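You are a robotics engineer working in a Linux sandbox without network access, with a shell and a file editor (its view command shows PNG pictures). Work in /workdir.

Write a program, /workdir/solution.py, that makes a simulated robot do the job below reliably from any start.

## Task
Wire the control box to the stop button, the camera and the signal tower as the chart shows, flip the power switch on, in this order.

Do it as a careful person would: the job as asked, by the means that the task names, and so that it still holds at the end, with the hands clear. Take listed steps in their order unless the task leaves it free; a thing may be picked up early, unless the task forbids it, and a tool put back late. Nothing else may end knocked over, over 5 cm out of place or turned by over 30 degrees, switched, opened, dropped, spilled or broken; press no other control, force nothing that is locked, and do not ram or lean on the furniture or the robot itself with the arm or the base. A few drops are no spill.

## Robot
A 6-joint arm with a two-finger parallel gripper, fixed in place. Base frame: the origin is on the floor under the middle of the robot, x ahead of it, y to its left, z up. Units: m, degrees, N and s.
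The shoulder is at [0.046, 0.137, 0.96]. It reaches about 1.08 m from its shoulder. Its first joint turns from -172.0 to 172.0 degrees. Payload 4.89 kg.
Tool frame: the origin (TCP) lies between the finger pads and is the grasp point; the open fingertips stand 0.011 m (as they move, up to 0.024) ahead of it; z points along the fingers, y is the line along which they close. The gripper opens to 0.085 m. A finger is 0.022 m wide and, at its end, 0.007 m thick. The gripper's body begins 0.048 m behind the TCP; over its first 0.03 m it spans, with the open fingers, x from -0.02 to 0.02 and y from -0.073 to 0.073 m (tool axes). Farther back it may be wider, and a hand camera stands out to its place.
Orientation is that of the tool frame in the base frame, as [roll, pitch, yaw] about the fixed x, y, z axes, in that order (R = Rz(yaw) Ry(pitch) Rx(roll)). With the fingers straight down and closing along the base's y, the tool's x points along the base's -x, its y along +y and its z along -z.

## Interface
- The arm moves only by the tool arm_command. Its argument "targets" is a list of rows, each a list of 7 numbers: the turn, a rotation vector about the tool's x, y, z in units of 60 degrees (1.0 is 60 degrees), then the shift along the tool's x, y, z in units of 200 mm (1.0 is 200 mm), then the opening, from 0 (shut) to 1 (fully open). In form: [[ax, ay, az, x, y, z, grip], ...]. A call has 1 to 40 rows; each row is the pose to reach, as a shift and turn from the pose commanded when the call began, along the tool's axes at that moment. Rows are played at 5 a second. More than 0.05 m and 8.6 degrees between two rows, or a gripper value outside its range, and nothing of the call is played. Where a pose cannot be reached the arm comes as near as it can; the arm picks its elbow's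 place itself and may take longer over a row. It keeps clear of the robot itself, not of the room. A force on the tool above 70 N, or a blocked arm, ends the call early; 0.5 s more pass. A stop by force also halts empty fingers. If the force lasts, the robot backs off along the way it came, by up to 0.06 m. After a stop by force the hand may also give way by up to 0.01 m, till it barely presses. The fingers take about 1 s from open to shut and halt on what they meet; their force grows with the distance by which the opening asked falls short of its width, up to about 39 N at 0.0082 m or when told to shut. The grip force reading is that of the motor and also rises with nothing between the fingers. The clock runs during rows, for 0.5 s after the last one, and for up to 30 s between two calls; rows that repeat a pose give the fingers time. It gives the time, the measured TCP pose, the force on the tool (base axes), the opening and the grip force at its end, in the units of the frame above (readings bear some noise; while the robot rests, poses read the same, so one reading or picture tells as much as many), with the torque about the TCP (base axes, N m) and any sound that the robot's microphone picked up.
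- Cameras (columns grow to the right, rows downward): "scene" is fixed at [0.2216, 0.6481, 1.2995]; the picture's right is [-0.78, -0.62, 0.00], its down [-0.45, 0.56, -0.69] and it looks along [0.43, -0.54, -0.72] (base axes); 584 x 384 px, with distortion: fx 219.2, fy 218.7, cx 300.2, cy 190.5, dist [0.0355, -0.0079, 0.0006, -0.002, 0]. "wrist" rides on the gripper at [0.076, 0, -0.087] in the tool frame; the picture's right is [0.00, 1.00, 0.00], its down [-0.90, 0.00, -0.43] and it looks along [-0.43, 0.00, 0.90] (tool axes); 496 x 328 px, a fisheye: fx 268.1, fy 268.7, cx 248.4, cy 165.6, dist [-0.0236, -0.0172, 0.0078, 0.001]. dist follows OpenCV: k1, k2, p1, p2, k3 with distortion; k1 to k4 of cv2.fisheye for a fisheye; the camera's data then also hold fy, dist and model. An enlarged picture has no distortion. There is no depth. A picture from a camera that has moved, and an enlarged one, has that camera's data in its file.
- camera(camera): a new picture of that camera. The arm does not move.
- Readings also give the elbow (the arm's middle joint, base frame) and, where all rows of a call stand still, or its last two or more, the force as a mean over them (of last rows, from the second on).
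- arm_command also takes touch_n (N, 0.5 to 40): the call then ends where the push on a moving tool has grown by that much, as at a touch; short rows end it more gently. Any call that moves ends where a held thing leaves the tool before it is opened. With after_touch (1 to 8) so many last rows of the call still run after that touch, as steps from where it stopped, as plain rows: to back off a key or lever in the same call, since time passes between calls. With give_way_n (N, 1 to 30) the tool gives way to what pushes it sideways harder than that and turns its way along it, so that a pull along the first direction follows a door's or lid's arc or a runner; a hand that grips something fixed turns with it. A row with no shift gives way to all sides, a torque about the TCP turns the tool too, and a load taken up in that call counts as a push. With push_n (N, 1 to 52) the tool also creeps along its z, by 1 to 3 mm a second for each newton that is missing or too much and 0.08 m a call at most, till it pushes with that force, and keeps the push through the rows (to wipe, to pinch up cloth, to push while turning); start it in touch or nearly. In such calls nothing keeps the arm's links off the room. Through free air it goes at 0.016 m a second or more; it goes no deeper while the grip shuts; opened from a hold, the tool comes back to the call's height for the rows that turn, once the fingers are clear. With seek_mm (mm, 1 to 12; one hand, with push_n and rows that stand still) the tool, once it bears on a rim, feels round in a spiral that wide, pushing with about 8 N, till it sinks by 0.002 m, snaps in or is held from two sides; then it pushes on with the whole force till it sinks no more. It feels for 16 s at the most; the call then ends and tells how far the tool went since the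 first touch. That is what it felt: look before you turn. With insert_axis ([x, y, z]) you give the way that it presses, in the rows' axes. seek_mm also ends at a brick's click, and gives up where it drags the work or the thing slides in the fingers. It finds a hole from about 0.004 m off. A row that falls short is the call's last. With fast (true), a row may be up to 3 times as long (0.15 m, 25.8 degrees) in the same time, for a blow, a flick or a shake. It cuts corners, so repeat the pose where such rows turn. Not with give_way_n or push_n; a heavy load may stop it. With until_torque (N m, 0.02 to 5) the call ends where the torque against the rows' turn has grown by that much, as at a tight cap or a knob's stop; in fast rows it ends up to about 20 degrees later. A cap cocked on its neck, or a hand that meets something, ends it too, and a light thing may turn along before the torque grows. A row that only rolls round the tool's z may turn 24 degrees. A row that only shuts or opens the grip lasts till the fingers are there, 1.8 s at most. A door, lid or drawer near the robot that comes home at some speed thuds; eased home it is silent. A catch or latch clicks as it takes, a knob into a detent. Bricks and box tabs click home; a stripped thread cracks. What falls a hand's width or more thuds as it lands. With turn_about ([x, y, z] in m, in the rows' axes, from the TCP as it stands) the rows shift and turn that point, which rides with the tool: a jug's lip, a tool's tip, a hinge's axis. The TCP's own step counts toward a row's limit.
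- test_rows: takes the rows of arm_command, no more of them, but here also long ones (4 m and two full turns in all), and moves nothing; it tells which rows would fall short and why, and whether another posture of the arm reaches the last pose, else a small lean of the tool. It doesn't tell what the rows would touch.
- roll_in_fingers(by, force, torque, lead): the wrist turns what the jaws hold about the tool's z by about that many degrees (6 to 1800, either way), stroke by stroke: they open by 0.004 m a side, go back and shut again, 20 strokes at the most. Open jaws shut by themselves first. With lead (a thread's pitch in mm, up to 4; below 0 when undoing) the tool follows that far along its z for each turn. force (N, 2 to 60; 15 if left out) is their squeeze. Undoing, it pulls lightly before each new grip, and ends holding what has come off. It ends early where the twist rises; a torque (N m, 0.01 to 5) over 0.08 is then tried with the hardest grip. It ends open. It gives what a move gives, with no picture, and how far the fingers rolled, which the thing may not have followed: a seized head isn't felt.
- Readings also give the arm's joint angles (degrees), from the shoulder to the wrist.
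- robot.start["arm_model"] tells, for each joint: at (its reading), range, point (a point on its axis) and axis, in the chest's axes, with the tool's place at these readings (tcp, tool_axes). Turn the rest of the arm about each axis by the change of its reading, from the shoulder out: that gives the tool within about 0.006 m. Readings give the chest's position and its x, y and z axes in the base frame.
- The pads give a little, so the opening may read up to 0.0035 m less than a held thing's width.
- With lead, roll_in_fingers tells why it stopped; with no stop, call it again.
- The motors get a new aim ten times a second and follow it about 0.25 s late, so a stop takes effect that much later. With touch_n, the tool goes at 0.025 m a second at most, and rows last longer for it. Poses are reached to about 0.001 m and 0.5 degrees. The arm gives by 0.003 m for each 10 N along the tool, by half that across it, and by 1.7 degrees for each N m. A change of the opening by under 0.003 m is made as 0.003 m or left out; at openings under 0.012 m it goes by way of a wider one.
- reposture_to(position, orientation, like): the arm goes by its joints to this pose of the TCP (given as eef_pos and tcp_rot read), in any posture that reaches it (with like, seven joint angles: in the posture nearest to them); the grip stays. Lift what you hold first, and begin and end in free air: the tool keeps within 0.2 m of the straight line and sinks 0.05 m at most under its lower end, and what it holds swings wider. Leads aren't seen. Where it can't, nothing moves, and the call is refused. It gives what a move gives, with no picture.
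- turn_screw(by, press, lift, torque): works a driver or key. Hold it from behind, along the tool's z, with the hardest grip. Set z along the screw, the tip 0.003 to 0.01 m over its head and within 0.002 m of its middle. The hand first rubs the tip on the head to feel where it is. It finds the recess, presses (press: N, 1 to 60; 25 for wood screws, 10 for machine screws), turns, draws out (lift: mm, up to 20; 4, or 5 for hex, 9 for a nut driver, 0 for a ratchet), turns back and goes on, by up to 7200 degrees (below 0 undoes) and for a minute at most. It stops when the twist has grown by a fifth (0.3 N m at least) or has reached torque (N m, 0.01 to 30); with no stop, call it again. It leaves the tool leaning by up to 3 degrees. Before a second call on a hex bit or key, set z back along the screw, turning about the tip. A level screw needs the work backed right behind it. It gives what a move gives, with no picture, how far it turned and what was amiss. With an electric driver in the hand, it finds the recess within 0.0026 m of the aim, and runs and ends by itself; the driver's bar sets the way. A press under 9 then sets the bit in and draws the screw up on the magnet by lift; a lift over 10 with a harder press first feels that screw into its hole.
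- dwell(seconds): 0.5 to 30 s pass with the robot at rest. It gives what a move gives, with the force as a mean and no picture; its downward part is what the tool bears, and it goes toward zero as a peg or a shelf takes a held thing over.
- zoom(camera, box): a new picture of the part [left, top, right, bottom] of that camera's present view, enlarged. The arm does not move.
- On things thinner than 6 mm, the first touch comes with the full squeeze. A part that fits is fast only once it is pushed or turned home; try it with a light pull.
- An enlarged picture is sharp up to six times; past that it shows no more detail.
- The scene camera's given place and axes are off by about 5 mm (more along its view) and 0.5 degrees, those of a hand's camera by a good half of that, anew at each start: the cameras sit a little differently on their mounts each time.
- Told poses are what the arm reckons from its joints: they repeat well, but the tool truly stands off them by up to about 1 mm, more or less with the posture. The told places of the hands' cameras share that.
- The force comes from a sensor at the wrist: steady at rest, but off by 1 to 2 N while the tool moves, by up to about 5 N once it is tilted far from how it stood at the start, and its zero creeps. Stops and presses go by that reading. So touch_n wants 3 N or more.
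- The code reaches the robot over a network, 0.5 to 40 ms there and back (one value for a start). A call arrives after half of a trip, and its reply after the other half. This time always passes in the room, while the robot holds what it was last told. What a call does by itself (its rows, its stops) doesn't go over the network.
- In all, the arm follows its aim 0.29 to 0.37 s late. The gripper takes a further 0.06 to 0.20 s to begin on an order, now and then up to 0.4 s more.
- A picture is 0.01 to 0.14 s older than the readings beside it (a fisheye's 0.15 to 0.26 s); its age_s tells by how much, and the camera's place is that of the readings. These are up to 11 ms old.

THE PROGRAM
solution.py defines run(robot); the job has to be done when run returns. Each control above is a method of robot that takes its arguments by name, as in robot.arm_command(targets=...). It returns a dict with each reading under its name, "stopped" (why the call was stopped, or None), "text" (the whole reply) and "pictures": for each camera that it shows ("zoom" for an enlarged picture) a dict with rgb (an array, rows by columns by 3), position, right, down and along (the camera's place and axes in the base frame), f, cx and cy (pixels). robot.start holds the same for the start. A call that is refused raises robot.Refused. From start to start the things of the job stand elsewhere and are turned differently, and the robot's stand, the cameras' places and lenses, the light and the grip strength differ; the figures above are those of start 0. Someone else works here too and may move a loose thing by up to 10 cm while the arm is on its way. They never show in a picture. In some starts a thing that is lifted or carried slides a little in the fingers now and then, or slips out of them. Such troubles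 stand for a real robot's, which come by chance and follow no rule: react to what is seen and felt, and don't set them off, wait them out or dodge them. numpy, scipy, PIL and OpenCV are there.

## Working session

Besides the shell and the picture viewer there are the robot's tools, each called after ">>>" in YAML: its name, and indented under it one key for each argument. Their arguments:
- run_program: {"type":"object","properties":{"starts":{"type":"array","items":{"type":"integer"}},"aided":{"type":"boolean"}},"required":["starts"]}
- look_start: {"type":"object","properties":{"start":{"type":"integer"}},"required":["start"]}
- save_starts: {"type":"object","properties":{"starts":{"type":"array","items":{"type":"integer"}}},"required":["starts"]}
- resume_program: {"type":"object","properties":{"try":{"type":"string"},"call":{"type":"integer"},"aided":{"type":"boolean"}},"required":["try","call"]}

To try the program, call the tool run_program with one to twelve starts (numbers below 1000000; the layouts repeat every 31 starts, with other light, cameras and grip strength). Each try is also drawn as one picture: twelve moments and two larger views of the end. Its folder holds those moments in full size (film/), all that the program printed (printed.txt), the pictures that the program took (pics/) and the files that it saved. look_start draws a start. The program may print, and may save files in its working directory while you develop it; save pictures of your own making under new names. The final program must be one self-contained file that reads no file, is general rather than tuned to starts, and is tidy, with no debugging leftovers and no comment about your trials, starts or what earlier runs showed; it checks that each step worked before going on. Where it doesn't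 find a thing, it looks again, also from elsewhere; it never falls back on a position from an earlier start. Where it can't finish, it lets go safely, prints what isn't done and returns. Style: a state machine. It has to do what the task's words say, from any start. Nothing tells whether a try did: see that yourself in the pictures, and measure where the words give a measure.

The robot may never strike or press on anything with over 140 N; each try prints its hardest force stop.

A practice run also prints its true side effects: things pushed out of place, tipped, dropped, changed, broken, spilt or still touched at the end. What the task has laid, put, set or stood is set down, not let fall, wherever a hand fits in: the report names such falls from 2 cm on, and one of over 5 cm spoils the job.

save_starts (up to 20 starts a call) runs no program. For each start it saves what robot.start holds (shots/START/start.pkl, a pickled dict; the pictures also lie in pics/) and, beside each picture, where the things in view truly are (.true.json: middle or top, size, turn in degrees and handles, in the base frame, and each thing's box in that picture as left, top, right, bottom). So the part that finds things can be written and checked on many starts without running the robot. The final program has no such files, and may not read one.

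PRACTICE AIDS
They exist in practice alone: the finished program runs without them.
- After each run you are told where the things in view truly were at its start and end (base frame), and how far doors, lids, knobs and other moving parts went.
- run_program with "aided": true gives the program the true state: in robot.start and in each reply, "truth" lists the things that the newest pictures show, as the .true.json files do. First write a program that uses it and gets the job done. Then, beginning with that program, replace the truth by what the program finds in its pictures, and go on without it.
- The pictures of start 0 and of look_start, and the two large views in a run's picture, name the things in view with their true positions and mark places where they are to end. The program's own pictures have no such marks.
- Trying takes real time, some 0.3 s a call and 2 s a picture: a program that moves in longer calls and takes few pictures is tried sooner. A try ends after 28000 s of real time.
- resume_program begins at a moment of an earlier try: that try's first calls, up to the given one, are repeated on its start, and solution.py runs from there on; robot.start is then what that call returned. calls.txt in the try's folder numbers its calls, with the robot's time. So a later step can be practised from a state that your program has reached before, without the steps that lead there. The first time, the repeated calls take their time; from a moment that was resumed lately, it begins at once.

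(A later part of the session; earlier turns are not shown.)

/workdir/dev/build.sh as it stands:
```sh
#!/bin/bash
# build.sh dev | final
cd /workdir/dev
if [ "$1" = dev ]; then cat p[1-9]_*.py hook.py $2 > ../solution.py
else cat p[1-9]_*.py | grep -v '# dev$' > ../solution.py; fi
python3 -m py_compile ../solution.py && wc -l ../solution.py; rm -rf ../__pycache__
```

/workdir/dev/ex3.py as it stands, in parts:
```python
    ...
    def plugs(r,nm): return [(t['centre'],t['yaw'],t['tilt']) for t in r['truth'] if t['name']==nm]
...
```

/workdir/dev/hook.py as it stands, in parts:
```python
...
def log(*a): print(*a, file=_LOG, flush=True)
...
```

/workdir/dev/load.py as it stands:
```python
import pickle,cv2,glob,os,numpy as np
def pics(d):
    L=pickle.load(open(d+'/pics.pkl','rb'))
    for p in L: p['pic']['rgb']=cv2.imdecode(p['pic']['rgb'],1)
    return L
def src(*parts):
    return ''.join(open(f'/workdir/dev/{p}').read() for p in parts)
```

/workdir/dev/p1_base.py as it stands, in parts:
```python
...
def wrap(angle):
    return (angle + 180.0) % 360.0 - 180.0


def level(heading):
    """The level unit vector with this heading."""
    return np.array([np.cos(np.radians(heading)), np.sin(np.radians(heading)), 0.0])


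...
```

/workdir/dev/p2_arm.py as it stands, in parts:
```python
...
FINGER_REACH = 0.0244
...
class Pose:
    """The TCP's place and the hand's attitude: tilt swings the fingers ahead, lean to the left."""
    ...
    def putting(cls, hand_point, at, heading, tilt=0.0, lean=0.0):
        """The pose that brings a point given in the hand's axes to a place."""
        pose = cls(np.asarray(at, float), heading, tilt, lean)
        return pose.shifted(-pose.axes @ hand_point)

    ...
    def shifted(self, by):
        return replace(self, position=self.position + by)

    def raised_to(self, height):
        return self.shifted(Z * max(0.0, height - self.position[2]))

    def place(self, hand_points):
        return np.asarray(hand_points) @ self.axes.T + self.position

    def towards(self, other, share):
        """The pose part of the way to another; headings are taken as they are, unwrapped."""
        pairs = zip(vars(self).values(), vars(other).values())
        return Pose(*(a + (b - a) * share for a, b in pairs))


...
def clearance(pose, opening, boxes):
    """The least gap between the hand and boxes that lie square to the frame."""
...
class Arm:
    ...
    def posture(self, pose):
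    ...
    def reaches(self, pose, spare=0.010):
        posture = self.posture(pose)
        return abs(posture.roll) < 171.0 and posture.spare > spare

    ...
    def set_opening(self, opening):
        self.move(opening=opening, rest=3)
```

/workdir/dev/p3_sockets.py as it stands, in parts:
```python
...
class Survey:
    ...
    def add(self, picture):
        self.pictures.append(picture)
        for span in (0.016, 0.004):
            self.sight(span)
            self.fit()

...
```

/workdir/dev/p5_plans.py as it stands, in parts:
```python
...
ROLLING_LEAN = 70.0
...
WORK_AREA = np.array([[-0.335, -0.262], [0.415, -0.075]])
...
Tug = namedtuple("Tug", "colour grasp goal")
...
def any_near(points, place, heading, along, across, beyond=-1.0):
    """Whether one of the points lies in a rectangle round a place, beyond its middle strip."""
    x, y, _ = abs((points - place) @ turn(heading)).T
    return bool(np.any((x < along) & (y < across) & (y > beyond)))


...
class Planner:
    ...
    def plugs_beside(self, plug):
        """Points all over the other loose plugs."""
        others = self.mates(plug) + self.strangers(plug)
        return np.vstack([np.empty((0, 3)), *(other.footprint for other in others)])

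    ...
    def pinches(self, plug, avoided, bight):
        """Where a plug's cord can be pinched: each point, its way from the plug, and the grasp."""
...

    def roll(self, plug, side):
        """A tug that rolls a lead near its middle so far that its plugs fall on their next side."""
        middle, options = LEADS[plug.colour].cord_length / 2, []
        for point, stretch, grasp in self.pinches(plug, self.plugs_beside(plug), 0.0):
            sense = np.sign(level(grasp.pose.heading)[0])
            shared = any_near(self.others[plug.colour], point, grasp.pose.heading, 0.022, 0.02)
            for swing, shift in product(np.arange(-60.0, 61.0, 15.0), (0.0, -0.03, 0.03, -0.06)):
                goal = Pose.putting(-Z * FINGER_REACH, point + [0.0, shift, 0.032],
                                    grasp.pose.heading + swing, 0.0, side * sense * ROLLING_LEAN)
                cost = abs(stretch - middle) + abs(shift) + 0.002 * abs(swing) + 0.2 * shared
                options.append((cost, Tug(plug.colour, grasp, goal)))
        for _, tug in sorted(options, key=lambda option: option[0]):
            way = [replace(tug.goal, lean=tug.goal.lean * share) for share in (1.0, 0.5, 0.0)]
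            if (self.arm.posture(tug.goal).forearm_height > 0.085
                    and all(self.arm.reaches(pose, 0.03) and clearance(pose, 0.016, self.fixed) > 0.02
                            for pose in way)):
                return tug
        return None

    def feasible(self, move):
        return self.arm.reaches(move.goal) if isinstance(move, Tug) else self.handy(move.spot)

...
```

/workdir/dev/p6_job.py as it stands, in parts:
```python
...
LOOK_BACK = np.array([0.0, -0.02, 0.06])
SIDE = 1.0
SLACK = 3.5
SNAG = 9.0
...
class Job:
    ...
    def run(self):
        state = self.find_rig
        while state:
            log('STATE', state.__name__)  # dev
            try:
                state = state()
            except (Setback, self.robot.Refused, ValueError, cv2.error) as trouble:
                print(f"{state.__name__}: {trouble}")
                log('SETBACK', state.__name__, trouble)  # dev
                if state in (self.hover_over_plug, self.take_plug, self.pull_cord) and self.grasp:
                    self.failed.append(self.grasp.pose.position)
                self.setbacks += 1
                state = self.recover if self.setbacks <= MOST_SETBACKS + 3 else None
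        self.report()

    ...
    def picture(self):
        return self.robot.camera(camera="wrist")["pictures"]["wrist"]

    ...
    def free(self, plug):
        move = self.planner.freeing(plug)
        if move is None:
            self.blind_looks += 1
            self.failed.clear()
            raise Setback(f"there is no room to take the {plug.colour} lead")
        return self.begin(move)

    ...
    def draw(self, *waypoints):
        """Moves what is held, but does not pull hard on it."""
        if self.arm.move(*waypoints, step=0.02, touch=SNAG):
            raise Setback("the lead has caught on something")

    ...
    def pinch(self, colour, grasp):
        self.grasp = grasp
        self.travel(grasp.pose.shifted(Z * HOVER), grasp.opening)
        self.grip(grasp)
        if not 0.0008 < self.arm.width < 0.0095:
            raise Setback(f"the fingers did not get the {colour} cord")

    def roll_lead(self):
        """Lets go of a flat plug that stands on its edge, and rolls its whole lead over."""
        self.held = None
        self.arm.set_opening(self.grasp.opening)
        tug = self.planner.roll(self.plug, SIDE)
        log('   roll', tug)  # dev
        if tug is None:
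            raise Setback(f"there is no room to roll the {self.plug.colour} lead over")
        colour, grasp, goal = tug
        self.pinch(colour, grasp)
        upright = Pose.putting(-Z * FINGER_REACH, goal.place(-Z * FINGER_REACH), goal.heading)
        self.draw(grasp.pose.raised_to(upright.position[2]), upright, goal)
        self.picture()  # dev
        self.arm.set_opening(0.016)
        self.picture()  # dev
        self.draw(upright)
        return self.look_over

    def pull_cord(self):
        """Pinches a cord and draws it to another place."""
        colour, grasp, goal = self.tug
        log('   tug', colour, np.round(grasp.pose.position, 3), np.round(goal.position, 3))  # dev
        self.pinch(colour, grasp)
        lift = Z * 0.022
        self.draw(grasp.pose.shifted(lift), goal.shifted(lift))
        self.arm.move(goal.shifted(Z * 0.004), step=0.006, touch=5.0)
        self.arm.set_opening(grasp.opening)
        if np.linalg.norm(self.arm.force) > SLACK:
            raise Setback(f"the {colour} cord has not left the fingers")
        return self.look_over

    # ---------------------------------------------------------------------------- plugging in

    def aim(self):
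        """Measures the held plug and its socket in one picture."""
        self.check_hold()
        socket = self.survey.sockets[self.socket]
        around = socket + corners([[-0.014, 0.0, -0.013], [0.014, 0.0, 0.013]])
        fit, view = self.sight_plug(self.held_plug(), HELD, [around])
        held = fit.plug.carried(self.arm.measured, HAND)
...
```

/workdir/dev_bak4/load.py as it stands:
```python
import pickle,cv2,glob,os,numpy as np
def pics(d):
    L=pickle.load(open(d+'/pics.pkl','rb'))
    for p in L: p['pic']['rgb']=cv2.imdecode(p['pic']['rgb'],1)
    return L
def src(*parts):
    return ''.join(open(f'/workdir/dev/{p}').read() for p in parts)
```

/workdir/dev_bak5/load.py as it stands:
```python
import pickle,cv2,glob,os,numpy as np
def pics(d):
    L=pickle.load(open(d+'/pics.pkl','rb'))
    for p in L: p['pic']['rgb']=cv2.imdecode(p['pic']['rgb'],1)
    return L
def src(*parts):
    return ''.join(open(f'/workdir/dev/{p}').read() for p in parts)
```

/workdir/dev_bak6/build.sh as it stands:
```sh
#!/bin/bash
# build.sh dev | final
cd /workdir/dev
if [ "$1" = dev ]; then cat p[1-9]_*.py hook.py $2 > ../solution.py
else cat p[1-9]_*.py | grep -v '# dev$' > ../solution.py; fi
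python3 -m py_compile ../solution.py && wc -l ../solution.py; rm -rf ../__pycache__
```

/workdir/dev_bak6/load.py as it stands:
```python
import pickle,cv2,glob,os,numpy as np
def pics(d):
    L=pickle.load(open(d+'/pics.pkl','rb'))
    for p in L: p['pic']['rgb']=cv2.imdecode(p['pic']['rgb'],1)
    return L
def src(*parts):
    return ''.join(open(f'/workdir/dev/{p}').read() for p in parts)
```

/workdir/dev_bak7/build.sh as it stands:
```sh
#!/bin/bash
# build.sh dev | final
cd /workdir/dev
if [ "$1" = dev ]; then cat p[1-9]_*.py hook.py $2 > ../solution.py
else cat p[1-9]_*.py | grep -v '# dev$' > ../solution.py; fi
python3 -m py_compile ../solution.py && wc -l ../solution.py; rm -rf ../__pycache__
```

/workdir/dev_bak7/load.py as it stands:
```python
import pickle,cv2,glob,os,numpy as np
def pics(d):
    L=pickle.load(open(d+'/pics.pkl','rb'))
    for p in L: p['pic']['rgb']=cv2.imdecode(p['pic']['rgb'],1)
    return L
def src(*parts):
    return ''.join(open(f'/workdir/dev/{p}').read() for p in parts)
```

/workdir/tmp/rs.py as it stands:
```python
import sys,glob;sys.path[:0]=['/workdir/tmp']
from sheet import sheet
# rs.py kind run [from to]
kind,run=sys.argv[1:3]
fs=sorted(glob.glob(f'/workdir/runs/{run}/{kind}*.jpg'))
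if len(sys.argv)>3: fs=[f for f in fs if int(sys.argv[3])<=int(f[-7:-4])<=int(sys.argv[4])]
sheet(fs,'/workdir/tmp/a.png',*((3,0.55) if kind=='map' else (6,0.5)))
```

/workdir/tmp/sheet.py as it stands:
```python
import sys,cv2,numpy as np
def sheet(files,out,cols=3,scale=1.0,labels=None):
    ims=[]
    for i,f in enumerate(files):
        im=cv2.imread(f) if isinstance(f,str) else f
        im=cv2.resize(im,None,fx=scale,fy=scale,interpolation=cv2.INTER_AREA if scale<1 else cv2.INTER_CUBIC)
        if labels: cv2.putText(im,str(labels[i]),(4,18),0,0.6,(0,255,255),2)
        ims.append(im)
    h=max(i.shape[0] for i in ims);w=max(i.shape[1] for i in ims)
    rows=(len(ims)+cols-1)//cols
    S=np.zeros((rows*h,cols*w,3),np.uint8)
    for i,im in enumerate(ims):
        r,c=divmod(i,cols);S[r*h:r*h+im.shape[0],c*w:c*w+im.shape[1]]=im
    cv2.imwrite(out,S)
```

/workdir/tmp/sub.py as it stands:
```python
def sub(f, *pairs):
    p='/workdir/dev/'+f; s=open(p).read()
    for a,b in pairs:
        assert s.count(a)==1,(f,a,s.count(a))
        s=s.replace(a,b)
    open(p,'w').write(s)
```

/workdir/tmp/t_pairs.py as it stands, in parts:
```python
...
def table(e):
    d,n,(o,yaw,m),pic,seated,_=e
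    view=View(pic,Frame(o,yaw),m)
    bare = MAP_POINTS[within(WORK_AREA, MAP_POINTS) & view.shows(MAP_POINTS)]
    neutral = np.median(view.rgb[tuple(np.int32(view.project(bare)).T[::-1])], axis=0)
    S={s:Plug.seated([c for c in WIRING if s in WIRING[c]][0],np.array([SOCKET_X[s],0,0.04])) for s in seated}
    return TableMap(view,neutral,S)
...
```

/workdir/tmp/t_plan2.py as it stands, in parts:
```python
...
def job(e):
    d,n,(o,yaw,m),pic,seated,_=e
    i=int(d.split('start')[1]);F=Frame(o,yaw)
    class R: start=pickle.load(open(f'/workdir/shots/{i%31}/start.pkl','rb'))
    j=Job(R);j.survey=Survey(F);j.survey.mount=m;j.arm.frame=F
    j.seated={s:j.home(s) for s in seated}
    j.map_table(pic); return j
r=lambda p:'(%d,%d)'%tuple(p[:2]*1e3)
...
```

```bash
cd /workdir && grep -E '^   (map|tug|sure|doubtful|relay|BLUE|roll|fit|push)|SETBACK|STATE (roll|push|lay)' runs/025_start29/log.txt | cut -c1-220; awk '/STATE roll_lead/{c++} c==1' runs/025_start29/log.txt | head -22 | cut -c1-170; python3 tmp/rs.py map 025_start29
```

```text
   map ['OUT', 'STOP'] {'red': [], 'blue': [(-65, -197, -170), (344, -159, 9)], 'yellow': [(-79, -247, -160), (356, -241, -19)]}
   BLUE [(array([-0.068, -0.197,  0.008]), -162.0, 90, [0.74, 0.756]), (array([ 0.341, -0.159,  0.008]), -73.0, 90, [0.74, 0.756])]
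   fit blue 0.81 [ -65.5 -199.2    6.3] -172.3 moved [-0.3  1.2 -0.2] TRUE-est [-2.7 -2.6  1.3] dh=100.3 tilt=90 pitch=4.3
STATE roll_lead
   roll Tug(colour='blue', grasp=Grasp(pose=Pose(position=array([ 0.10023441, -0.18532218,  0.0244    ]), heading=-174.5926958439598, tilt=0.0, lean=0.0), opening=0.016, firm=False), goal=Pose(position=array([ 0.10239508
   map ['OUT', 'STOP'] {'red': [], 'blue': [(-63, -197, -170), (342, -159, 19)], 'yellow': [(-83, -245, -149), (358, -241, -19)]}
   BLUE [(array([-0.067, -0.199,  0.008]), 159.0, 90, [0.74, 0.756]), (array([ 0.34 , -0.159,  0.008]), -65.0, 90, [0.74, 0.756])]
   fit blue 0.8 [ -64.6 -200.     6.7] -172.0 moved [0.9 1.8 0.2] TRUE-est [-2.7 -1.4  0.9] dh=60.9 tilt=90 pitch=4.8
STATE roll_lead
   roll Tug(colour='blue', grasp=Grasp(pose=Pose(position=array([ 0.25084339, -0.18023689,  0.0244    ]), heading=-175.7181831443316, tilt=0.0, lean=0.0), opening=0.016, firm=False), goal=Pose(position=array([ 0.25255528
   map ['OUT', 'STOP'] {'red': [], 'blue': [(-59, -197, -170), (344, -163, 19)], 'yellow': [(-83, -245, -149), (358, -241, -19)]}
   BLUE [(array([-0.063, -0.199,  0.008]), 156.0, 90, [0.74, 0.756]), (array([ 0.341, -0.162,  0.008]), -59.0, 90, [0.74, 0.756])]
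   fit blue 0.8 [ -61.4 -197.9    6.4] -173.3 moved [ 1.3 -0.3 -0.1] TRUE-est [-3.2  0.8  1.5] dh=59.3 tilt=90 pitch=2.0
STATE roll_lead
   roll Tug(colour='blue', grasp=Grasp(pose=Pose(position=array([ 0.12462693, -0.19319486,  0.0244    ]), heading=175.42493524893607, tilt=0.0, lean=0.0), opening=0.016, firm=False), goal=Pose(position=array([ 0.12877577
   map ['OUT', 'STOP'] {'red': [], 'blue': [(-51, -201, -170), (348, -163, 0)], 'yellow': [(-83, -243, -149), (358, -241, -19)]}
   BLUE [(array([-0.056, -0.202,  0.006]), 98.0, 90, [0.74, 0.753]), (array([ 0.347, -0.164,  0.006]), -87.0, 90, [0.74, 0.753])]
   fit blue 0.96 [ -51.8 -202.3    6.3] -171.4 moved [-0.1  0.4 -0.2] TRUE-est [-0.9 -1.1 -0.3] dh=-0.6 tilt=90 pitch=-0.1
STATE lay_plug
   map ['OUT', 'STOP'] {'red': [], 'blue': [(-47, -165, -170), (350, -163, 9)], 'yellow': [(-79, -235, -149), (360, -241, -19)]}
   BLUE [(array([-0.052, -0.165,  0.006]), 97.0, 90, [0.74, 0.753]), (array([ 0.349, -0.163,  0.006]), -78.0, 90, [0.74, 0.753])]
   fit blue 0.96 [ -46.8 -165.2    6.4] -172.3 moved [-1.3 -0.6 -0.1] TRUE-est [ 0.1 -1.  -0.6] dh=-0.8 tilt=90 pitch=1.8
   fit blue 0.97 [-41.4 -60.6  40.4] 90.0 moved [1.2 1.2 0.4] TRUE-est [-0.3 -1.4 -0.2] dh=0.9 tilt=88 pitch=-2.8
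STATE push_home
   push 0.0 0.2 [ 0.1  0.1 -0.4]  TRUE-est [-0.6 -1.4  0.4] dh=-0.1 tilt=91 pitch=0.2
   push 4.0 3.0 [ 0.  -3.5 -2.3]  TRUE-est [-0.3 -1.6 -0. ] dh=-0.0 tilt=91 pitch=-0.3
   push 8.0 6.9 [ 0.  -5.4 -0.1]  TRUE-est [-0.2 -1.4  0.1] dh=-0.0 tilt=91 pitch=-0.3
   push 12.0 8.1 [ -0.7 -12.9   1.4]  TRUE-est [-0.5 -1.3  0. ] dh=-0.0 tilt=90 pitch=-0.6
   push 16.0 12.9 [ -0.1 -11.4  -0. ] snap TRUE-est [-0.3 -1.4  0. ] dh=0.1 tilt=90 pitch=-0.5
   push 20.0 12.9 [ -1.3 -21.7   2. ]  TRUE-est [-0.3 -1.5 -0.2] dh=0.2 tilt=90 pitch=-0.9
   fit blue 0.94 [-40.4 -18.4  39.9] 90.4 moved [ 0.1  0.4 -0.1] TRUE-est [-0.5 -1.5  0.1] dh=-0.5 tilt=91 pitch=-0.3
STATE roll_lead
#12 t=628.6 rows=4 p=[0.4374, 0.4967, 0.767] r=[-180.0, 20.0, 7.7] F=[0.89, -2.02, 0.72] w=0.0308 j7=-152.6 el=89.7   
   roll Tug(colour='blue', grasp=Grasp(pose=Pose(position=array([ 0.10023441, -0.18532218,  0.0244    ]), heading=-174.5926958439598, tilt=0.0, lean=0.0), opening=0.016, 
#13 t=630.5 rows=5 p=[0.4371, 0.4967, 0.83] r=[-180.0, 20.0, 7.7] F=[0.65, -2.67, 0.43] w=0.0308 j7=-152.6 el=87.6   
#14 t=632.3 rows=4 p=[0.4371, 0.4967, 0.83] r=[-180.0, 20.0, 7.7] F=[0.82, -2.57, 0.19] w=0.0156 j7=-152.6 el=87.6   
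#15 t=634.6 rows=8 p=[0.595, 0.5096, 0.8244] r=[179.9, 0.0, 5.5] F=[0.44, -0.42, 0.48] w=0.0156 j7=-152.3 el=77.8   
#16 t=635.6 rows=2 p=[0.5949, 0.5096, 0.7944] r=[179.9, 0.1, 5.5] F=[0.2, -0.3, 0.6] w=0.0156 j7=-152.3 el=78.8   
#17 t=637.0 rows=2 p=[0.595, 0.5097, 0.7758] r=[179.9, 0.1, 5.5] F=[0.5, -0.4, 0.4] w=0.0156 j7=-152.3 el=79.2   
#18 t=639.1 rows=8 p=[0.595, 0.5098, 0.7644] r=[179.9, 0.1, 5.4] F=[0.6, -0.2, 0.8] w=0.0156 j7=-152.2 el=79.4  stopped in row 8: the force on the tool changed by as much
   short -0.0
#19 t=640.0 rows=1 p=[0.5959, 0.51, 0.7655] r=[179.9, 0.0, 5.5] F=[0.2, -0.1, -0.2] w=0.0156 j7=-152.3 el=79.2   
#20 t=642.0 rows=4 p=[0.5958, 0.5098, 0.7646] r=[179.9, 0.1, 5.4] F=[0.76, -0.52, 0.17] w=0.0032 j7=-152.3 el=79.2   
#21 t=646.2 rows=13 p=[0.597, 0.4867, 0.7823] r=[-109.9, 0.1, 5.7] F=[0.5, 2.1, -0.4] w=0.0032 j7=-161.0 el=100.5   
#22 camera
#23 t=648.1 rows=4 p=[0.5971, 0.4867, 0.7821] r=[-109.9, 0.1, 5.7] F=[0.78, 2.0, -0.26] w=0.0163 j7=-160.9 el=100.5   
#24 camera
#25 t=650.8 rows=10 p=[0.5947, 0.5094, 0.798] r=[179.9, 0.0, 5.6] F=[1.0, -1.0, 1.0] w=0.0163 j7=-152.4 el=78.8   
STATE look_over
#26 t=653.2 rows=4 p=[0.5953, 0.5097, 0.8301] r=[180.0, 0.0, 5.6] F=[0.23, -0.43, -0.21] w=0.0163 j7=-152.4 el=77.7   
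#27 t=663.6 rows=17 p=[0.5142, 0.5819, 1.0263] r=[-179.9, -5.5, -89.7] F=[0.93, -0.68, -0.02] w=0.0163 j7=-47.3 el=57.5   
#28 t=666.1 rows=4 p=[0.515, 0.5826, 1.0261] r=[-179.9, -5.5, -90.1] F=[0.66, -0.69, 0.28] w=0.0851 j7=-46.9 el=57.1   
#29 camera
```

View /workdir/tmp/a.png

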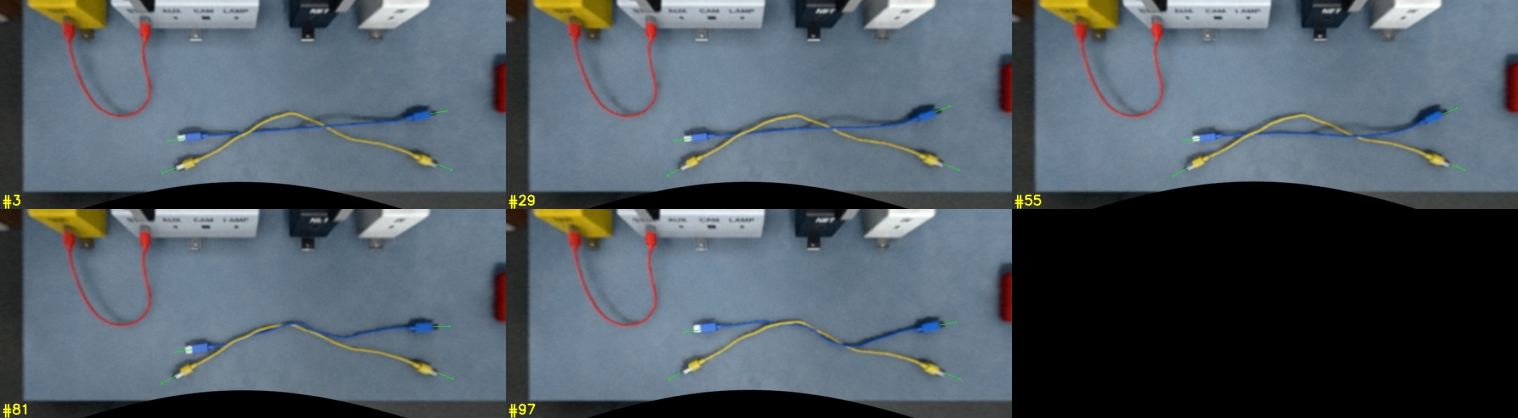

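```bash
cd /workdir && cat > tmp/t_roll.py <<'EOF'
import sys;sys.path[:0]=['/workdir/dev','/workdir/tmp']
from load import *
from sheet import sheet
P=[p for p in pics('/workdir/runs/'+sys.argv[1]) if p['cam']=='wrist' and p['tcp'][2]<0.82][:8]
sheet([np.ascontiguousarray(p['pic']['rgb'][:,:,::-1]) for p in P],'/workdir/tmp/a.png',2 if len(P)<5 else 3,0.9,[p['n'] for p in P])
for p in P: print(p['n'],p['w'],[(np.round(t['centre'],3).tolist(),t['foot_top_z'],t['tilt']) for t in p['truth'] if t['name']=='blue plug'])
EOF
python3 tmp/t_roll.py 025_start29
```

```text
22 0.0032 [([0.428, 0.496, 0.748], [0.74, 0.756], 90), ([0.831, 0.535, 0.748], [0.74, 0.756], 90)]
24 0.0163 [([0.427, 0.496, 0.748], [0.74, 0.756], 90), ([0.831, 0.535, 0.748], [0.74, 0.756], 90)]
48 0.0021 [([0.431, 0.496, 0.748], [0.74, 0.756], 90), ([0.829, 0.532, 0.754], [0.737, 0.771], 69)]
50 0.016 [([0.431, 0.496, 0.748], [0.74, 0.756], 90), ([0.829, 0.531, 0.751], [0.737, 0.765], 77)]
74 0.0032 [([0.437, 0.492, 0.746], [0.74, 0.753], 90), ([0.839, 0.53, 0.746], [0.74, 0.753], 90)]
76 0.016 [([0.437, 0.492, 0.746], [0.74, 0.753], 90), ([0.839, 0.53, 0.746], [0.74, 0.753], 90)]
```

View /workdir/tmp/a.png

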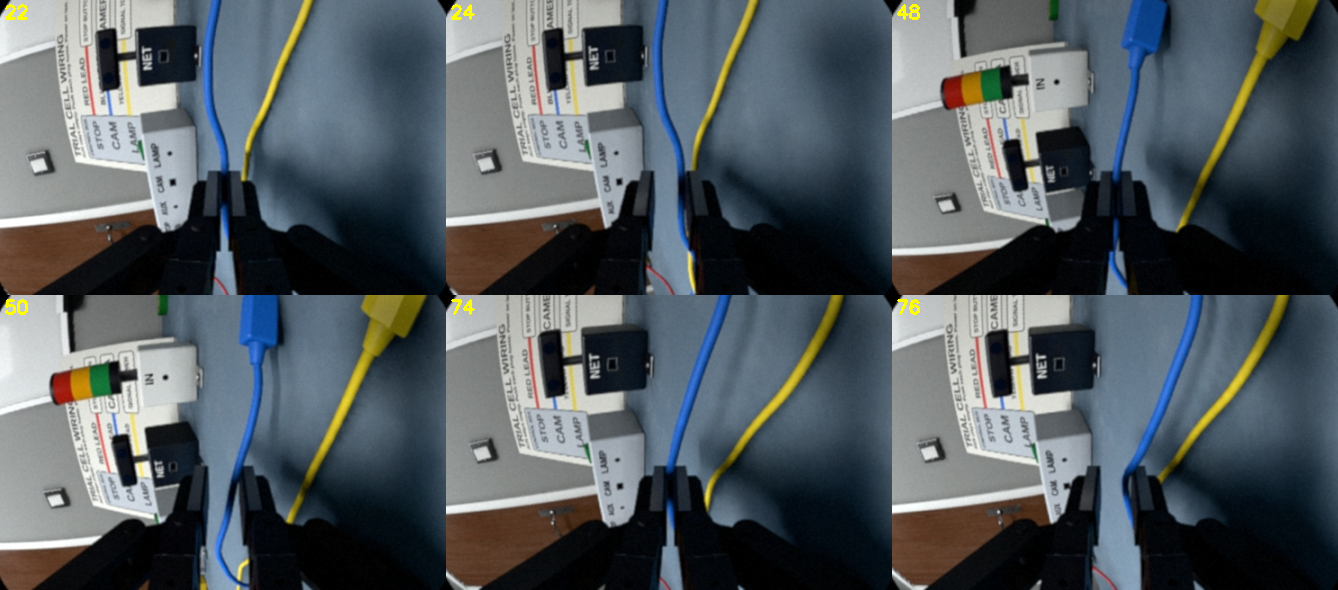

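```bash
cd /workdir && python3 tmp/mk_resume.py 023_start29 OUT,STOP 'SIDE = -1.0' 'MOST_OVERVIEWS = 7' 'MOST_SETBACKS = 1' && dev/build.sh dev ex_resume.py
```

```text
1912 ../solution.py
```

>>> resume_program:
  try: "023_start29"
  call: 225
  aided: true

```text
start 29: the program ran to its end; ended at 877 s after 114 calls; force stops 0; side effects: none; picture: runs/026_start29/film.png
truly, at the start (base frame, m): red lead middle [0.429, 0.615, 0.743]; red plug middle [0.253, 0.595, 0.748], turned 96.0 degrees; red plug middle [0.606, 0.634, 0.748], turned -84.0 degrees; blue lead middle [0.492, 0.649, 0.743]; blue plug middle [0.287, 0.643, 0.746], turned 92.0 degrees; blue plug middle [0.696, 0.654, 0.746], turned -88.0 degrees; yellow lead middle [0.633, 0.503, 0.743]; yellow plug middle [0.4, 0.515, 0.747], turned 86.0 degrees; yellow plug middle [0.865, 0.484, 0.747], turned -94.0 degrees; power switch middle [0.495, 0.733, 0.816], turned to -10.0 degrees (shut -10.0, open 10.0)
truly, at the end (base frame, m): red lead middle [0.297, 0.587, 0.764]; red plug middle [0.23, 0.68, 0.78], turned 0.0 degrees; red plug middle [0.355, 0.68, 0.78], turned 1.0 degrees; blue lead middle [0.55, 0.544, 0.756]; blue plug middle [0.456, 0.681, 0.78], turned -178.0 degrees; blue plug middle [0.679, 0.454, 0.749], turned 73.0 degrees; yellow lead middle [0.652, 0.498, 0.748]; yellow plug middle [0.429, 0.466, 0.748], turned 108.0 degrees; yellow plug middle [0.878, 0.458, 0.748], turned -107.0 degrees; power switch middle [0.495, 0.733, 0.816], turned to -10.0 degrees (shut -10.0, open 10.0); wiring chart middle [0.577, 0.923, 0.873], turned 5.0 degrees
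truly, parts that move: power switch turns from -10 (shut) to 10 (open) degrees: -10 at the start, -10 to -10 on the way, -10 at the end
roll_lead: the lead has caught on something
Not done: the blue lead is not in NET; the yellow lead is not in LAMP; the yellow lead is not in IN; the power is not on
```

```bash
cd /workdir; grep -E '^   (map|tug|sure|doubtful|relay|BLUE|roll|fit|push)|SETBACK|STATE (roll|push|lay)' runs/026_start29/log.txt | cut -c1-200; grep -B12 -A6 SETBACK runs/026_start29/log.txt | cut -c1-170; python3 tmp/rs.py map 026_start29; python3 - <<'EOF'
import cv2,numpy as np,glob
a=cv2.imread('/workdir/tmp/a.png');f=sorted(glob.glob('/workdir/runs/026_start29/pics/*wrist.png'))[-1];b=cv2.imread(f)
b=np.pad(b,((0,0),(0,a.shape[1]-b.shape[1]),(0,0)));cv2.imwrite('/workdir/tmp/a.png',np.vstack([a,b]))
EOF
```

```text
   map ['OUT', 'STOP'] {'red': [], 'blue': [(-65, -197, -170), (344, -159, 9)], 'yellow': [(-79, -247, -160), (356, -241, -19)]}
   BLUE [(array([-0.068, -0.197,  0.008]), -162.0, 90, [0.74, 0.756]), (array([ 0.341, -0.159,  0.008]), -73.0, 90, [0.74, 0.756])]
   fit blue 0.8 [ -65.4 -196.5    6.8] -174.4 moved [-0.9 -1.4  0.3] TRUE-est [-2.3  0.1  0.8] dh=102.4 tilt=90 pitch=4.2
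STATE roll_lead
   roll Tug(colour='blue', grasp=Grasp(pose=Pose(position=array([ 0.22981643, -0.17514591,  0.0244    ]), heading=-175.1966284657455, tilt=0.0, lean=0.0), opening=0.016, firm=False), goal=Pose(positio
   map ['OUT', 'STOP'] {'red': [], 'blue': [(50, -161, 170), (296, -265, -50)], 'yellow': [(-81, -247, -149), (358, -245, -30)]}
   BLUE [(array([ 0.045, -0.163,  0.007]), -96.0, 90, [0.74, 0.753]), (array([ 0.294, -0.267,  0.008]), 0.0, 90, [0.74, 0.756])]
   fit blue 0.95 [  49.5 -164.4    6.8] 174.7 moved [0.1 2.5 0.3] TRUE-est [-0.3 -1.   0.1] dh=179.3 tilt=90 pitch=1.1
STATE lay_plug
   map ['OUT', 'STOP'] {'red': [], 'blue': [(18, -129, 180), (292, -267, -40)], 'yellow': [(-79, -239, -149), (354, -237, -30)]}
   BLUE [(array([ 0.013, -0.129,  0.007]), -95.0, 92, [0.74, 0.754]), (array([ 0.292, -0.269,  0.008]), -23.0, 90, [0.74, 0.756])]
   fit blue 0.94 [  17.6 -129.7    7. ] 176.6 moved [ 0.4 -0.3  0.5] TRUE-est [-0.3 -0.5 -0.4] dh=178.4 tilt=92 pitch=4.8
   fit blue 0.97 [-41.  -60.7  40. ] 90.3 moved [ 0.8  1.3 -0.3] TRUE-est [-0.2 -2.1  0.3] dh=-179.3 tilt=87 pitch=-3.1
STATE push_home
   push 0.0 0.5 [ 0.1 -0.1  0.2]  TRUE-est [ 0.1 -1.9 -0.2] dh=-179.2 tilt=91 pitch=0.3
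   push 4.0 3.5 [-0.3 -4.1  0.1]  TRUE-est [ 0.1 -1.3  0.4] dh=-179.2 tilt=90 pitch=-0.1
   push 8.0 7.0 [ 0.8 -5.3  1. ]  TRUE-est [-0.4 -1.4  0.2] dh=179.9 tilt=90 pitch=-0.1
   push 12.0 8.2 [ -1.2 -13.9   2.4]  TRUE-est [ 0.4 -1.4  0.2] dh=179.8 tilt=90 pitch=-0.5
   push 16.0 13.1 [ -0.6 -11.9   0.8] snap TRUE-est [-0.5 -1.5  0.3] dh=179.9 tilt=90 pitch=-0.5
   push 20.0 13.2 [ -2.5 -22.6   1.4]  TRUE-est [-0.6 -1.5  0.2] dh=-179.9 tilt=90 pitch=-0.8
   fit blue 0.95 [-40.4 -17.8  39.9] 90.4 moved [ 0.7  0.4 -0.1] TRUE-est [-1.1 -1.5  0.1] dh=179.6 tilt=90 pitch=-0.4
   map ['OUT', 'STOP', 'CAM'] {'red': [], 'blue': [(194, -251, -10)], 'yellow': [(-101, -245, -149), (340, -229, -19)]}
   BLUE [(array([-0.039, -0.014,  0.04 ]), -180.0, 90, [0.773, 0.787]), (array([ 0.195, -0.251,  0.008]), 128.0, 90, [0.74, 0.756])]
   fit yellow 0.93 [ 334.6 -226.6    8.2] -22.6 moved [-6.3  1.4  0.8] TRUE-est [ 0.2 -1.5 -0.2] dh=-1.5 tilt=90 pitch=1.3
STATE lay_plug
   map ['OUT', 'STOP', 'CAM'] {'red': [], 'blue': [(194, -251, -10)], 'yellow': [(-65, -229, -170), (394, -243, -10)]}
   BLUE [(array([-0.039, -0.014,  0.04 ]), -180.0, 90, [0.773, 0.787]), (array([ 0.194, -0.251,  0.008]), 101.0, 90, [0.74, 0.756])]
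   fit blue 0.8 [ 190.4 -248.     6.8] -8.8 moved [-4.3  3.3  0.3] TRUE-est [-1.  -2.5  0.8] dh=-160.2 tilt=90 pitch=4.6
STATE roll_lead
   roll Tug(colour='blue', grasp=Grasp(pose=Pose(position=array([ 0.06817276, -0.16214321,  0.0244    ]), heading=0.946963339657062, tilt=0.0, lean=0.0), opening=0.016, firm=False), goal=Pose(position
SETBACK roll_lead the lead has caught on something
#99 t=841.6 rows=4 p=[0.6787, 0.4494, 0.7662] r=[179.9, 19.7, 171.4] F=[0.56, 1.14, 0.42] w=0.0308 j7=36.6 el=85.7   
   roll Tug(colour='blue', grasp=Grasp(pose=Pose(position=array([ 0.06817276, -0.16214321,  0.0244    ]), heading=0.946963339657062, tilt=0.0, lean=0.0), opening=0.016, f
#100 t=843.5 rows=5 p=[0.6787, 0.4491, 0.8303] r=[179.9, 19.7, 171.4] F=[0.19, 0.97, 0.03] w=0.0308 j7=36.6 el=84.8   
#101 t=845.4 rows=4 p=[0.6787, 0.4491, 0.8302] r=[179.9, 19.7, 171.4] F=[0.31, 1.0, 0.0] w=0.0156 j7=36.6 el=84.8   
#102 t=847.6 rows=8 p=[0.5626, 0.5335, 0.8241] r=[-180.0, 0.1, -179.2] F=[0.49, -0.56, 0.59] w=0.0156 j7=35.3 el=79.4   
#103 t=848.6 rows=2 p=[0.5628, 0.5333, 0.7939] r=[-180.0, 0.1, -179.2] F=[0.6, 0.2, 0.2] w=0.0156 j7=35.4 el=80.3   
#104 t=850.0 rows=2 p=[0.5625, 0.5333, 0.7764] r=[-180.0, 0.2, -179.2] F=[0.6, -0.3, 0.1] w=0.0156 j7=35.4 el=80.8   
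#105 t=852.3 rows=8 p=[0.5626, 0.5332, 0.7643] r=[-180.0, 0.1, -179.2] F=[0.5, -0.7, 0.8] w=0.0156 j7=35.4 el=81.0  stopped in row 8: the force on the tool changed by as 
   short -0.1
#106 t=853.1 rows=1 p=[0.5626, 0.5332, 0.7643] r=[-180.0, 0.2, -179.2] F=[0.5, -0.7, 0.5] w=0.0156 j7=35.4 el=81.0   
#107 t=855.1 rows=4 p=[0.5633, 0.5336, 0.7654] r=[-180.0, 0.2, -179.2] F=[0.36, -0.39, 0.34] w=0.0032 j7=35.3 el=80.8   
#108 t=858.5 rows=20 p=[0.5597, 0.5175, 0.7981] r=[179.1, 0.0, -139.3] F=[-2.3, 4.1, 0.7] w=0.0032 j7=-5.8 el=83.1  stopped in row 9: the force on the tool changed by as 
SETBACK roll_lead the lead has caught on something
STATE recover
#109 t=861.1 rows=4 p=[0.5588, 0.5183, 0.798] r=[179.0, 0.0, -139.1] F=[0.43, -0.38, 0.35] w=0.0131 j7=-5.9 el=83.1   
STATE withdraw
#110 t=863.5 rows=4 p=[0.561, 0.5156, 0.8296] r=[179.0, 0.0, -139.1] F=[0.71, -0.61, 0.04] w=0.0131 j7=-6.2 el=82.2   
#111 t=864.7 rows=3 p=[0.5623, 0.5145, 0.8304] r=[-179.8, -0.2, -141.7] F=[0.41, -0.27, 0.16] w=0.0131 j7=-3.3 el=81.8   
#112 t=874.7 rows=11 p=[0.5135, 0.5835, 1.0251] r=[-179.8, -5.7, -90.3] F=[0.71, -0.95, 0.01] w=0.0131 j7=-46.4 el=57.2   
```

View /workdir/tmp/a.png

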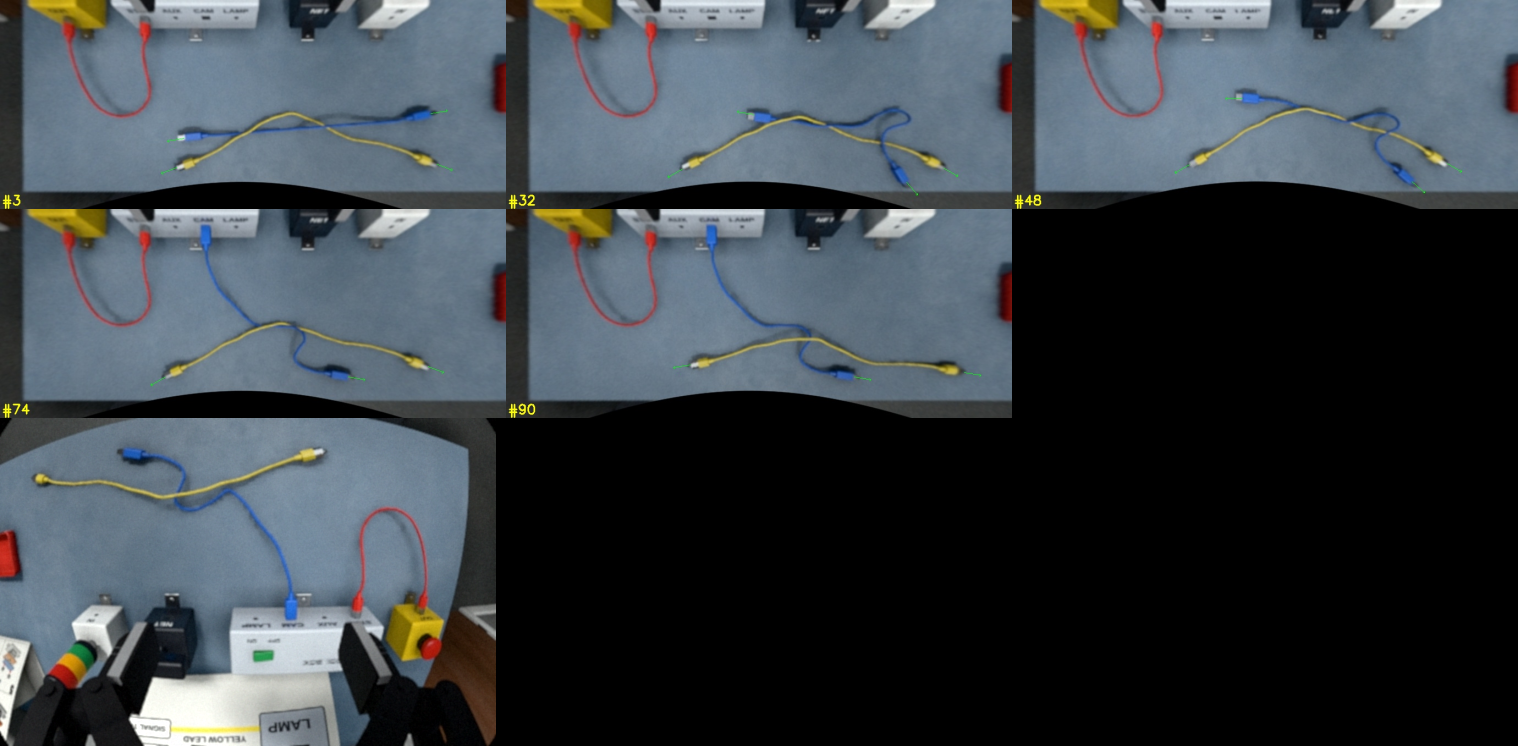

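```bash
cd /workdir; awk '/STATE roll_lead/{c++} c==1' runs/026_start29/log.txt | sed -n '12,20p' | cut -c1-130; python3 - <<'EOF'
import glob,re
n=0
for d in sorted(glob.glob('/workdir/runs/0[12][0-9]_*')):
    if int(d.split('/')[-1][:3])<15: continue
    try: L=open(d+'/log.txt').read().splitlines()
    except: continue
    state='';j0=None;fit=''
    for l in L:
        if l.startswith('STATE'):
            if state in('lay_plug','carry_to_socket','pull_cord') and j0 is not None:
                n+=1
                if abs(j-j0)>150 and state!='pull_cord': print(d[14:],last,state,j0,j,fit)
            state=l.split()[1];j0=j if 'j' in dir() else None
        if l.startswith('   fit'): fit=l[7:60]
        m=re.match(r'(#\d+).*j7=(\S+)',l)
        if m: j=float(m.group(2));last=m.group(1)
print(n)
EOF
```

```text
#20 t=642.9 rows=4 p=[0.7255, 0.5205, 0.7645] r=[180.0, 0.1, 4.8] F=[0.14, -0.34, -0.06] w=0.0021 j7=-155.9 el=51.4   
#21 t=648.4 rows=20 p=[0.7241, 0.4948, 0.7984] r=[-180.0, 0.2, -129.9] F=[0.4, 0.0, 0.1] w=0.0021 j7=-22.7 el=56.1   
#22 t=652.7 rows=18 p=[0.7245, 0.4689, 0.7983] r=[-179.8, 0.2, 95.0] F=[-0.2, -0.1, 0.1] w=0.0021 j7=110.7 el=59.9   
#23 t=656.5 rows=16 p=[0.7071, 0.4749, 0.7834] r=[110.1, -0.1, 49.7] F=[2.2, 2.6, 1.5] w=0.0021 j7=160.5 el=65.7   
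#24 camera
#25 t=658.4 rows=4 p=[0.7076, 0.4747, 0.7827] r=[110.3, -0.1, 49.7] F=[2.67, 1.81, 3.66] w=0.016 j7=160.6 el=65.8   
#26 camera
#27 t=661.2 rows=10 p=[0.7245, 0.4603, 0.7984] r=[-179.8, 0.2, 49.8] F=[0.2, -0.2, 0.0] w=0.016 j7=155.3 el=61.4   
STATE look_over
015_start14 #213 carry_to_socket 164.4 -53.9 yellow 0.97 [ -55.6 -245.6    8. ] -131.3 moved [-0.5
022_start44 #464 carry_to_socket 170.6 -56.4 yellow 0.95 [ -13.5 -215.4    8. ] -143.3 moved [-0.7
022_start45 #267 carry_to_socket 164.2 -53.9 yellow 0.95 [   3.8 -206.3    7.9] -130.9 moved [0.4 
023_start13 #347 carry_to_socket 94.2 -65.9 yellow 0.97 [ 236.4 -218.7    7.7] -69.4 moved [-1.8 
894
```

```bash
cd /workdir && python3 - <<'EOF'
import re,sys
sys.path.insert(0,'tmp')
from sub import sub
p='dev/p5_plans.py';s=open(p).read()
a=s.index('    def roll(');b=s.index('    def feasible(')
s=s[:a]+s[b:]
s+='''
    # -------------------------------------------------------------------------- rolling a lead

    def rolling(self, plug):
        """A tug that rolls a lead towards the front, so that its plugs fall on their next side."""
        options = []
        for point, stretch, grasp in self.pinches(plug, self.plugs_beside(plug), 0.0):
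            heading = grasp.pose.heading
            shared = any_near(self.others[plug.colour], point, heading, 0.022, 0.02)
            tips = np.array([point[0], max(point[1] - 0.035, WORK_AREA[0, 1]), 0.032])
            for swing in np.arange(-45.0, 46.0, 15.0):
                lean = np.copysign(ROLLING_LEAN, level(heading)[0])
                goal = Pose.putting(-Z * FINGER_REACH, tips, heading + swing, 0.0, lean)
                cost = abs(stretch - 0.15) + 0.002 * abs(swing) + 0.2 * shared
                options.append((cost, Tug(plug.colour, grasp, goal)))
        options.sort(key=lambda option: option[0])
        return next((tug for _, tug in options if self.can_roll(tug)), None)

    def can_roll(self, tug):
        """Whether the arm stays clear of the table and the devices, and does not wind the cord."""
        before, after = self.arm.posture(tug.grasp.pose), self.arm.posture(tug.goal)
        way = [tug.grasp.pose.towards(tug.goal, share) for share in (0.3, 0.6, 1.0)]
        return (after.forearm_height > 0.08 and abs(after.roll - before.roll) < 90.0
                and all(self.arm.reaches(pose) and clearance(pose, 0.016, self.fixed) > 0.006
                        for pose in way))
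'''
open(p,'w').write(s)
p='dev/p6_job.py';s=open(p).read()
a=s.index('    def roll_lead(');b=s.index('    def pull_cord(')
s=s[:a]+s[b:]
a=s.index('    # ---------------------------------------------------------------------------- plugging in')
s=s[:a]+'''    def roll_lead(self):
        """Lets go of a flat plug that stands on its edge, and rolls it over by its cord."""
        self.held = None
        self.arm.set_opening(self.grasp.opening)
        tug = self.planner.rolling(self.plug)
        if tug is None:
            self.failed.clear()
            return self.free(self.plug)
        colour, grasp, goal = tug
        log('   roll', np.round(grasp.pose.position, 3), round(grasp.pose.heading), np.round(goal.position, 3), round(goal.heading), goal.lean)  # dev
        self.pinch(colour, grasp)
        self.failed += [grasp.pose.position] * 2
        tips = goal.place(-Z * FINGER_REACH)
        upright = Pose.putting(-Z * FINGER_REACH, tips, goal.heading)
        lifted = grasp.pose.raised_to(upright.position[2])
        self.draw(lifted, goal.shifted((lifted.position - upright.position)), goal)
        self.picture()  # dev
        self.arm.set_opening(0.016)
        self.draw(upright)
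        return self.look_over

'''+s[a:]
s=s.replace('SIDE = 1.0\n','')
open(p,'w').write(s)
EOF
cat > tmp/t_tip.py <<'EOF'
import sys;sys.path[:0]=['/workdir/dev','/workdir/tmp']
from t_plan2 import *
seen=set();N=0;none=0
for e in pickle.load(open('/workdir/tmp/ov.pkl','rb')):
    d,n=e[:2]
    k=(int(d.split('start')[1])%31,len(e[4]))
    if f'{d}#{n}'!='023_start29#226' and (k in seen or len(e[4]) not in (0,2,3)): continue
    seen.add(k);j=job(e);o=[]
    for p in j.table.plugs['blue']:
        q=j.planner.rolling(p);N+=1
        if q is None: none+=1;print(d,n,r(p.position),int(p.heading),'NONE')
        elif N%8==0: print(d,n,f"{r(p.position)}{int(p.heading)} at {r(q.grasp.pose.position)}h{int(q.grasp.pose.heading)} swing {int(wrap(q.goal.heading-q.grasp.pose.heading))}",round(j.arm.posture(q.goal).forearm_height,3))
print(N,none)
EOF
python3 tmp/t_tip.py | cut -c1-250
```

```text
014_start1 85 (-61,-163)180 at (102,-144)h-178 swing 0 0.089
014_start19 18 (-239,-119)-170 at (-75,-97)h178 swing 15 0.107
014_start25 111 (306,-35)19 at (182,-93)h23 swing 30 0.082
015_start14 18 (248,-73)9 at (89,-119)h1 swing 0 0.086
015_start15 158 (290,-165)0 at (163,-171)h5 swing 0 0.104
015_start24 71 (-53,-49)180 at (213,-45)h10 swing 45 0.093
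015_start27 18 (-301,-69)170 at (-137,-94)h170 swing 30 0.102
015_start29 142 (294,-25)9 at (156,-73)h9 swing 0 0.09
015_start4 18 (116,-153)-10 at (-38,-137)h-19 swing 15 0.08
015_start5 157 (290,-165)0 at (153,-172)h-3 swing 0 0.101
016_start10 84 (-75,-129)170 at (79,-130)h-177 swing 15 0.104
016_start16 18 (-219,-147)170 at (-54,-144)h179 swing 0 0.103
016_start17 99 (342,-159)0 at (196,-173)h-8 swing 0 0.084
016_start20 18 (134,-95)9 at (2,-131)h8 swing 0 0.088
016_start21 95 (306,-103)9 at (153,-133)h-4 swing 15 0.086
016_start23 85 (-45,-173)170 at (174,-198)h158 swing 15 0.083
016_start8 20 (-171,-155)180 at (-45,-153)h-175 swing 0 0.093
016_start9 113 (342,-159)0 at (225,-163)h6 swing 0 0.083
017_start30 18 (302,-135)0 at (157,-156)h-1 swing 0 0.082
157 0
```

```bash
cd /workdir && python3 - <<'EOF'
import sys
sys.path.insert(0,'tmp')
from sub import sub
sub('p6_job.py',
('''                if state in (self.hover_over_plug, self.take_plug, self.pull_cord) and self.grasp:
''','''                grasping = self.hover_over_plug, self.take_plug, self.pull_cord, self.roll_lead
                if state in grasping and self.grasp:
'''),
("goal.shifted((lifted.position - upright.position))","goal.shifted(lifted.position - upright.position)"))
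EOF
python3 tmp/mk_resume.py 023_start29 OUT,STOP 'MOST_OVERVIEWS = 14' 'MOST_SETBACKS = 3' && dev/build.sh dev ex_resume.py
```

```text
1920 ../solution.py
```

>>> resume_program:
  try: "023_start29"
  call: 225
  aided: true

```text
start 29: the program ran to its end; ended at 1325 s after 327 calls; force stops 0; side effects: none; picture: runs/027_start29/film.png
truly, at the start (base frame, m): red lead middle [0.429, 0.615, 0.743]; red plug middle [0.253, 0.595, 0.748], turned 96.0 degrees; red plug middle [0.606, 0.634, 0.748], turned -84.0 degrees; blue lead middle [0.492, 0.649, 0.743]; blue plug middle [0.287, 0.643, 0.746], turned 92.0 degrees; blue plug middle [0.696, 0.654, 0.746], turned -88.0 degrees; yellow lead middle [0.633, 0.503, 0.743]; yellow plug middle [0.4, 0.515, 0.747], turned 86.0 degrees; yellow plug middle [0.865, 0.484, 0.747], turned -94.0 degrees; power switch middle [0.495, 0.733, 0.816], turned to -10.0 degrees (shut -10.0, open 10.0)
truly, at the end (base frame, m): red lead middle [0.297, 0.587, 0.764]; red plug middle [0.23, 0.68, 0.78], turned 0.0 degrees; red plug middle [0.355, 0.68, 0.78], turned 1.0 degrees; blue lead middle [0.553, 0.58, 0.76]; blue plug middle [0.455, 0.681, 0.78], turned 0.0 degrees; blue plug middle [0.635, 0.681, 0.78], turned 0.0 degrees; yellow lead middle [0.641, 0.574, 0.758]; yellow plug middle [0.505, 0.68, 0.78], turned 0.0 degrees; yellow plug middle [0.76, 0.68, 0.78], turned 0.0 degrees; power switch middle [0.495, 0.733, 0.816], turned to 10.0 degrees (shut -10.0, open 10.0); wiring chart middle [0.577, 0.923, 0.873], turned 5.0 degrees
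truly, parts that move: power switch turns from -10 (shut) to 10 (open) degrees: -10 at the start, -10 to 10 on the way, 10 at the end
aim: the blue plug has shifted too far in the fingers
All three leads are wired and the power is on.
```

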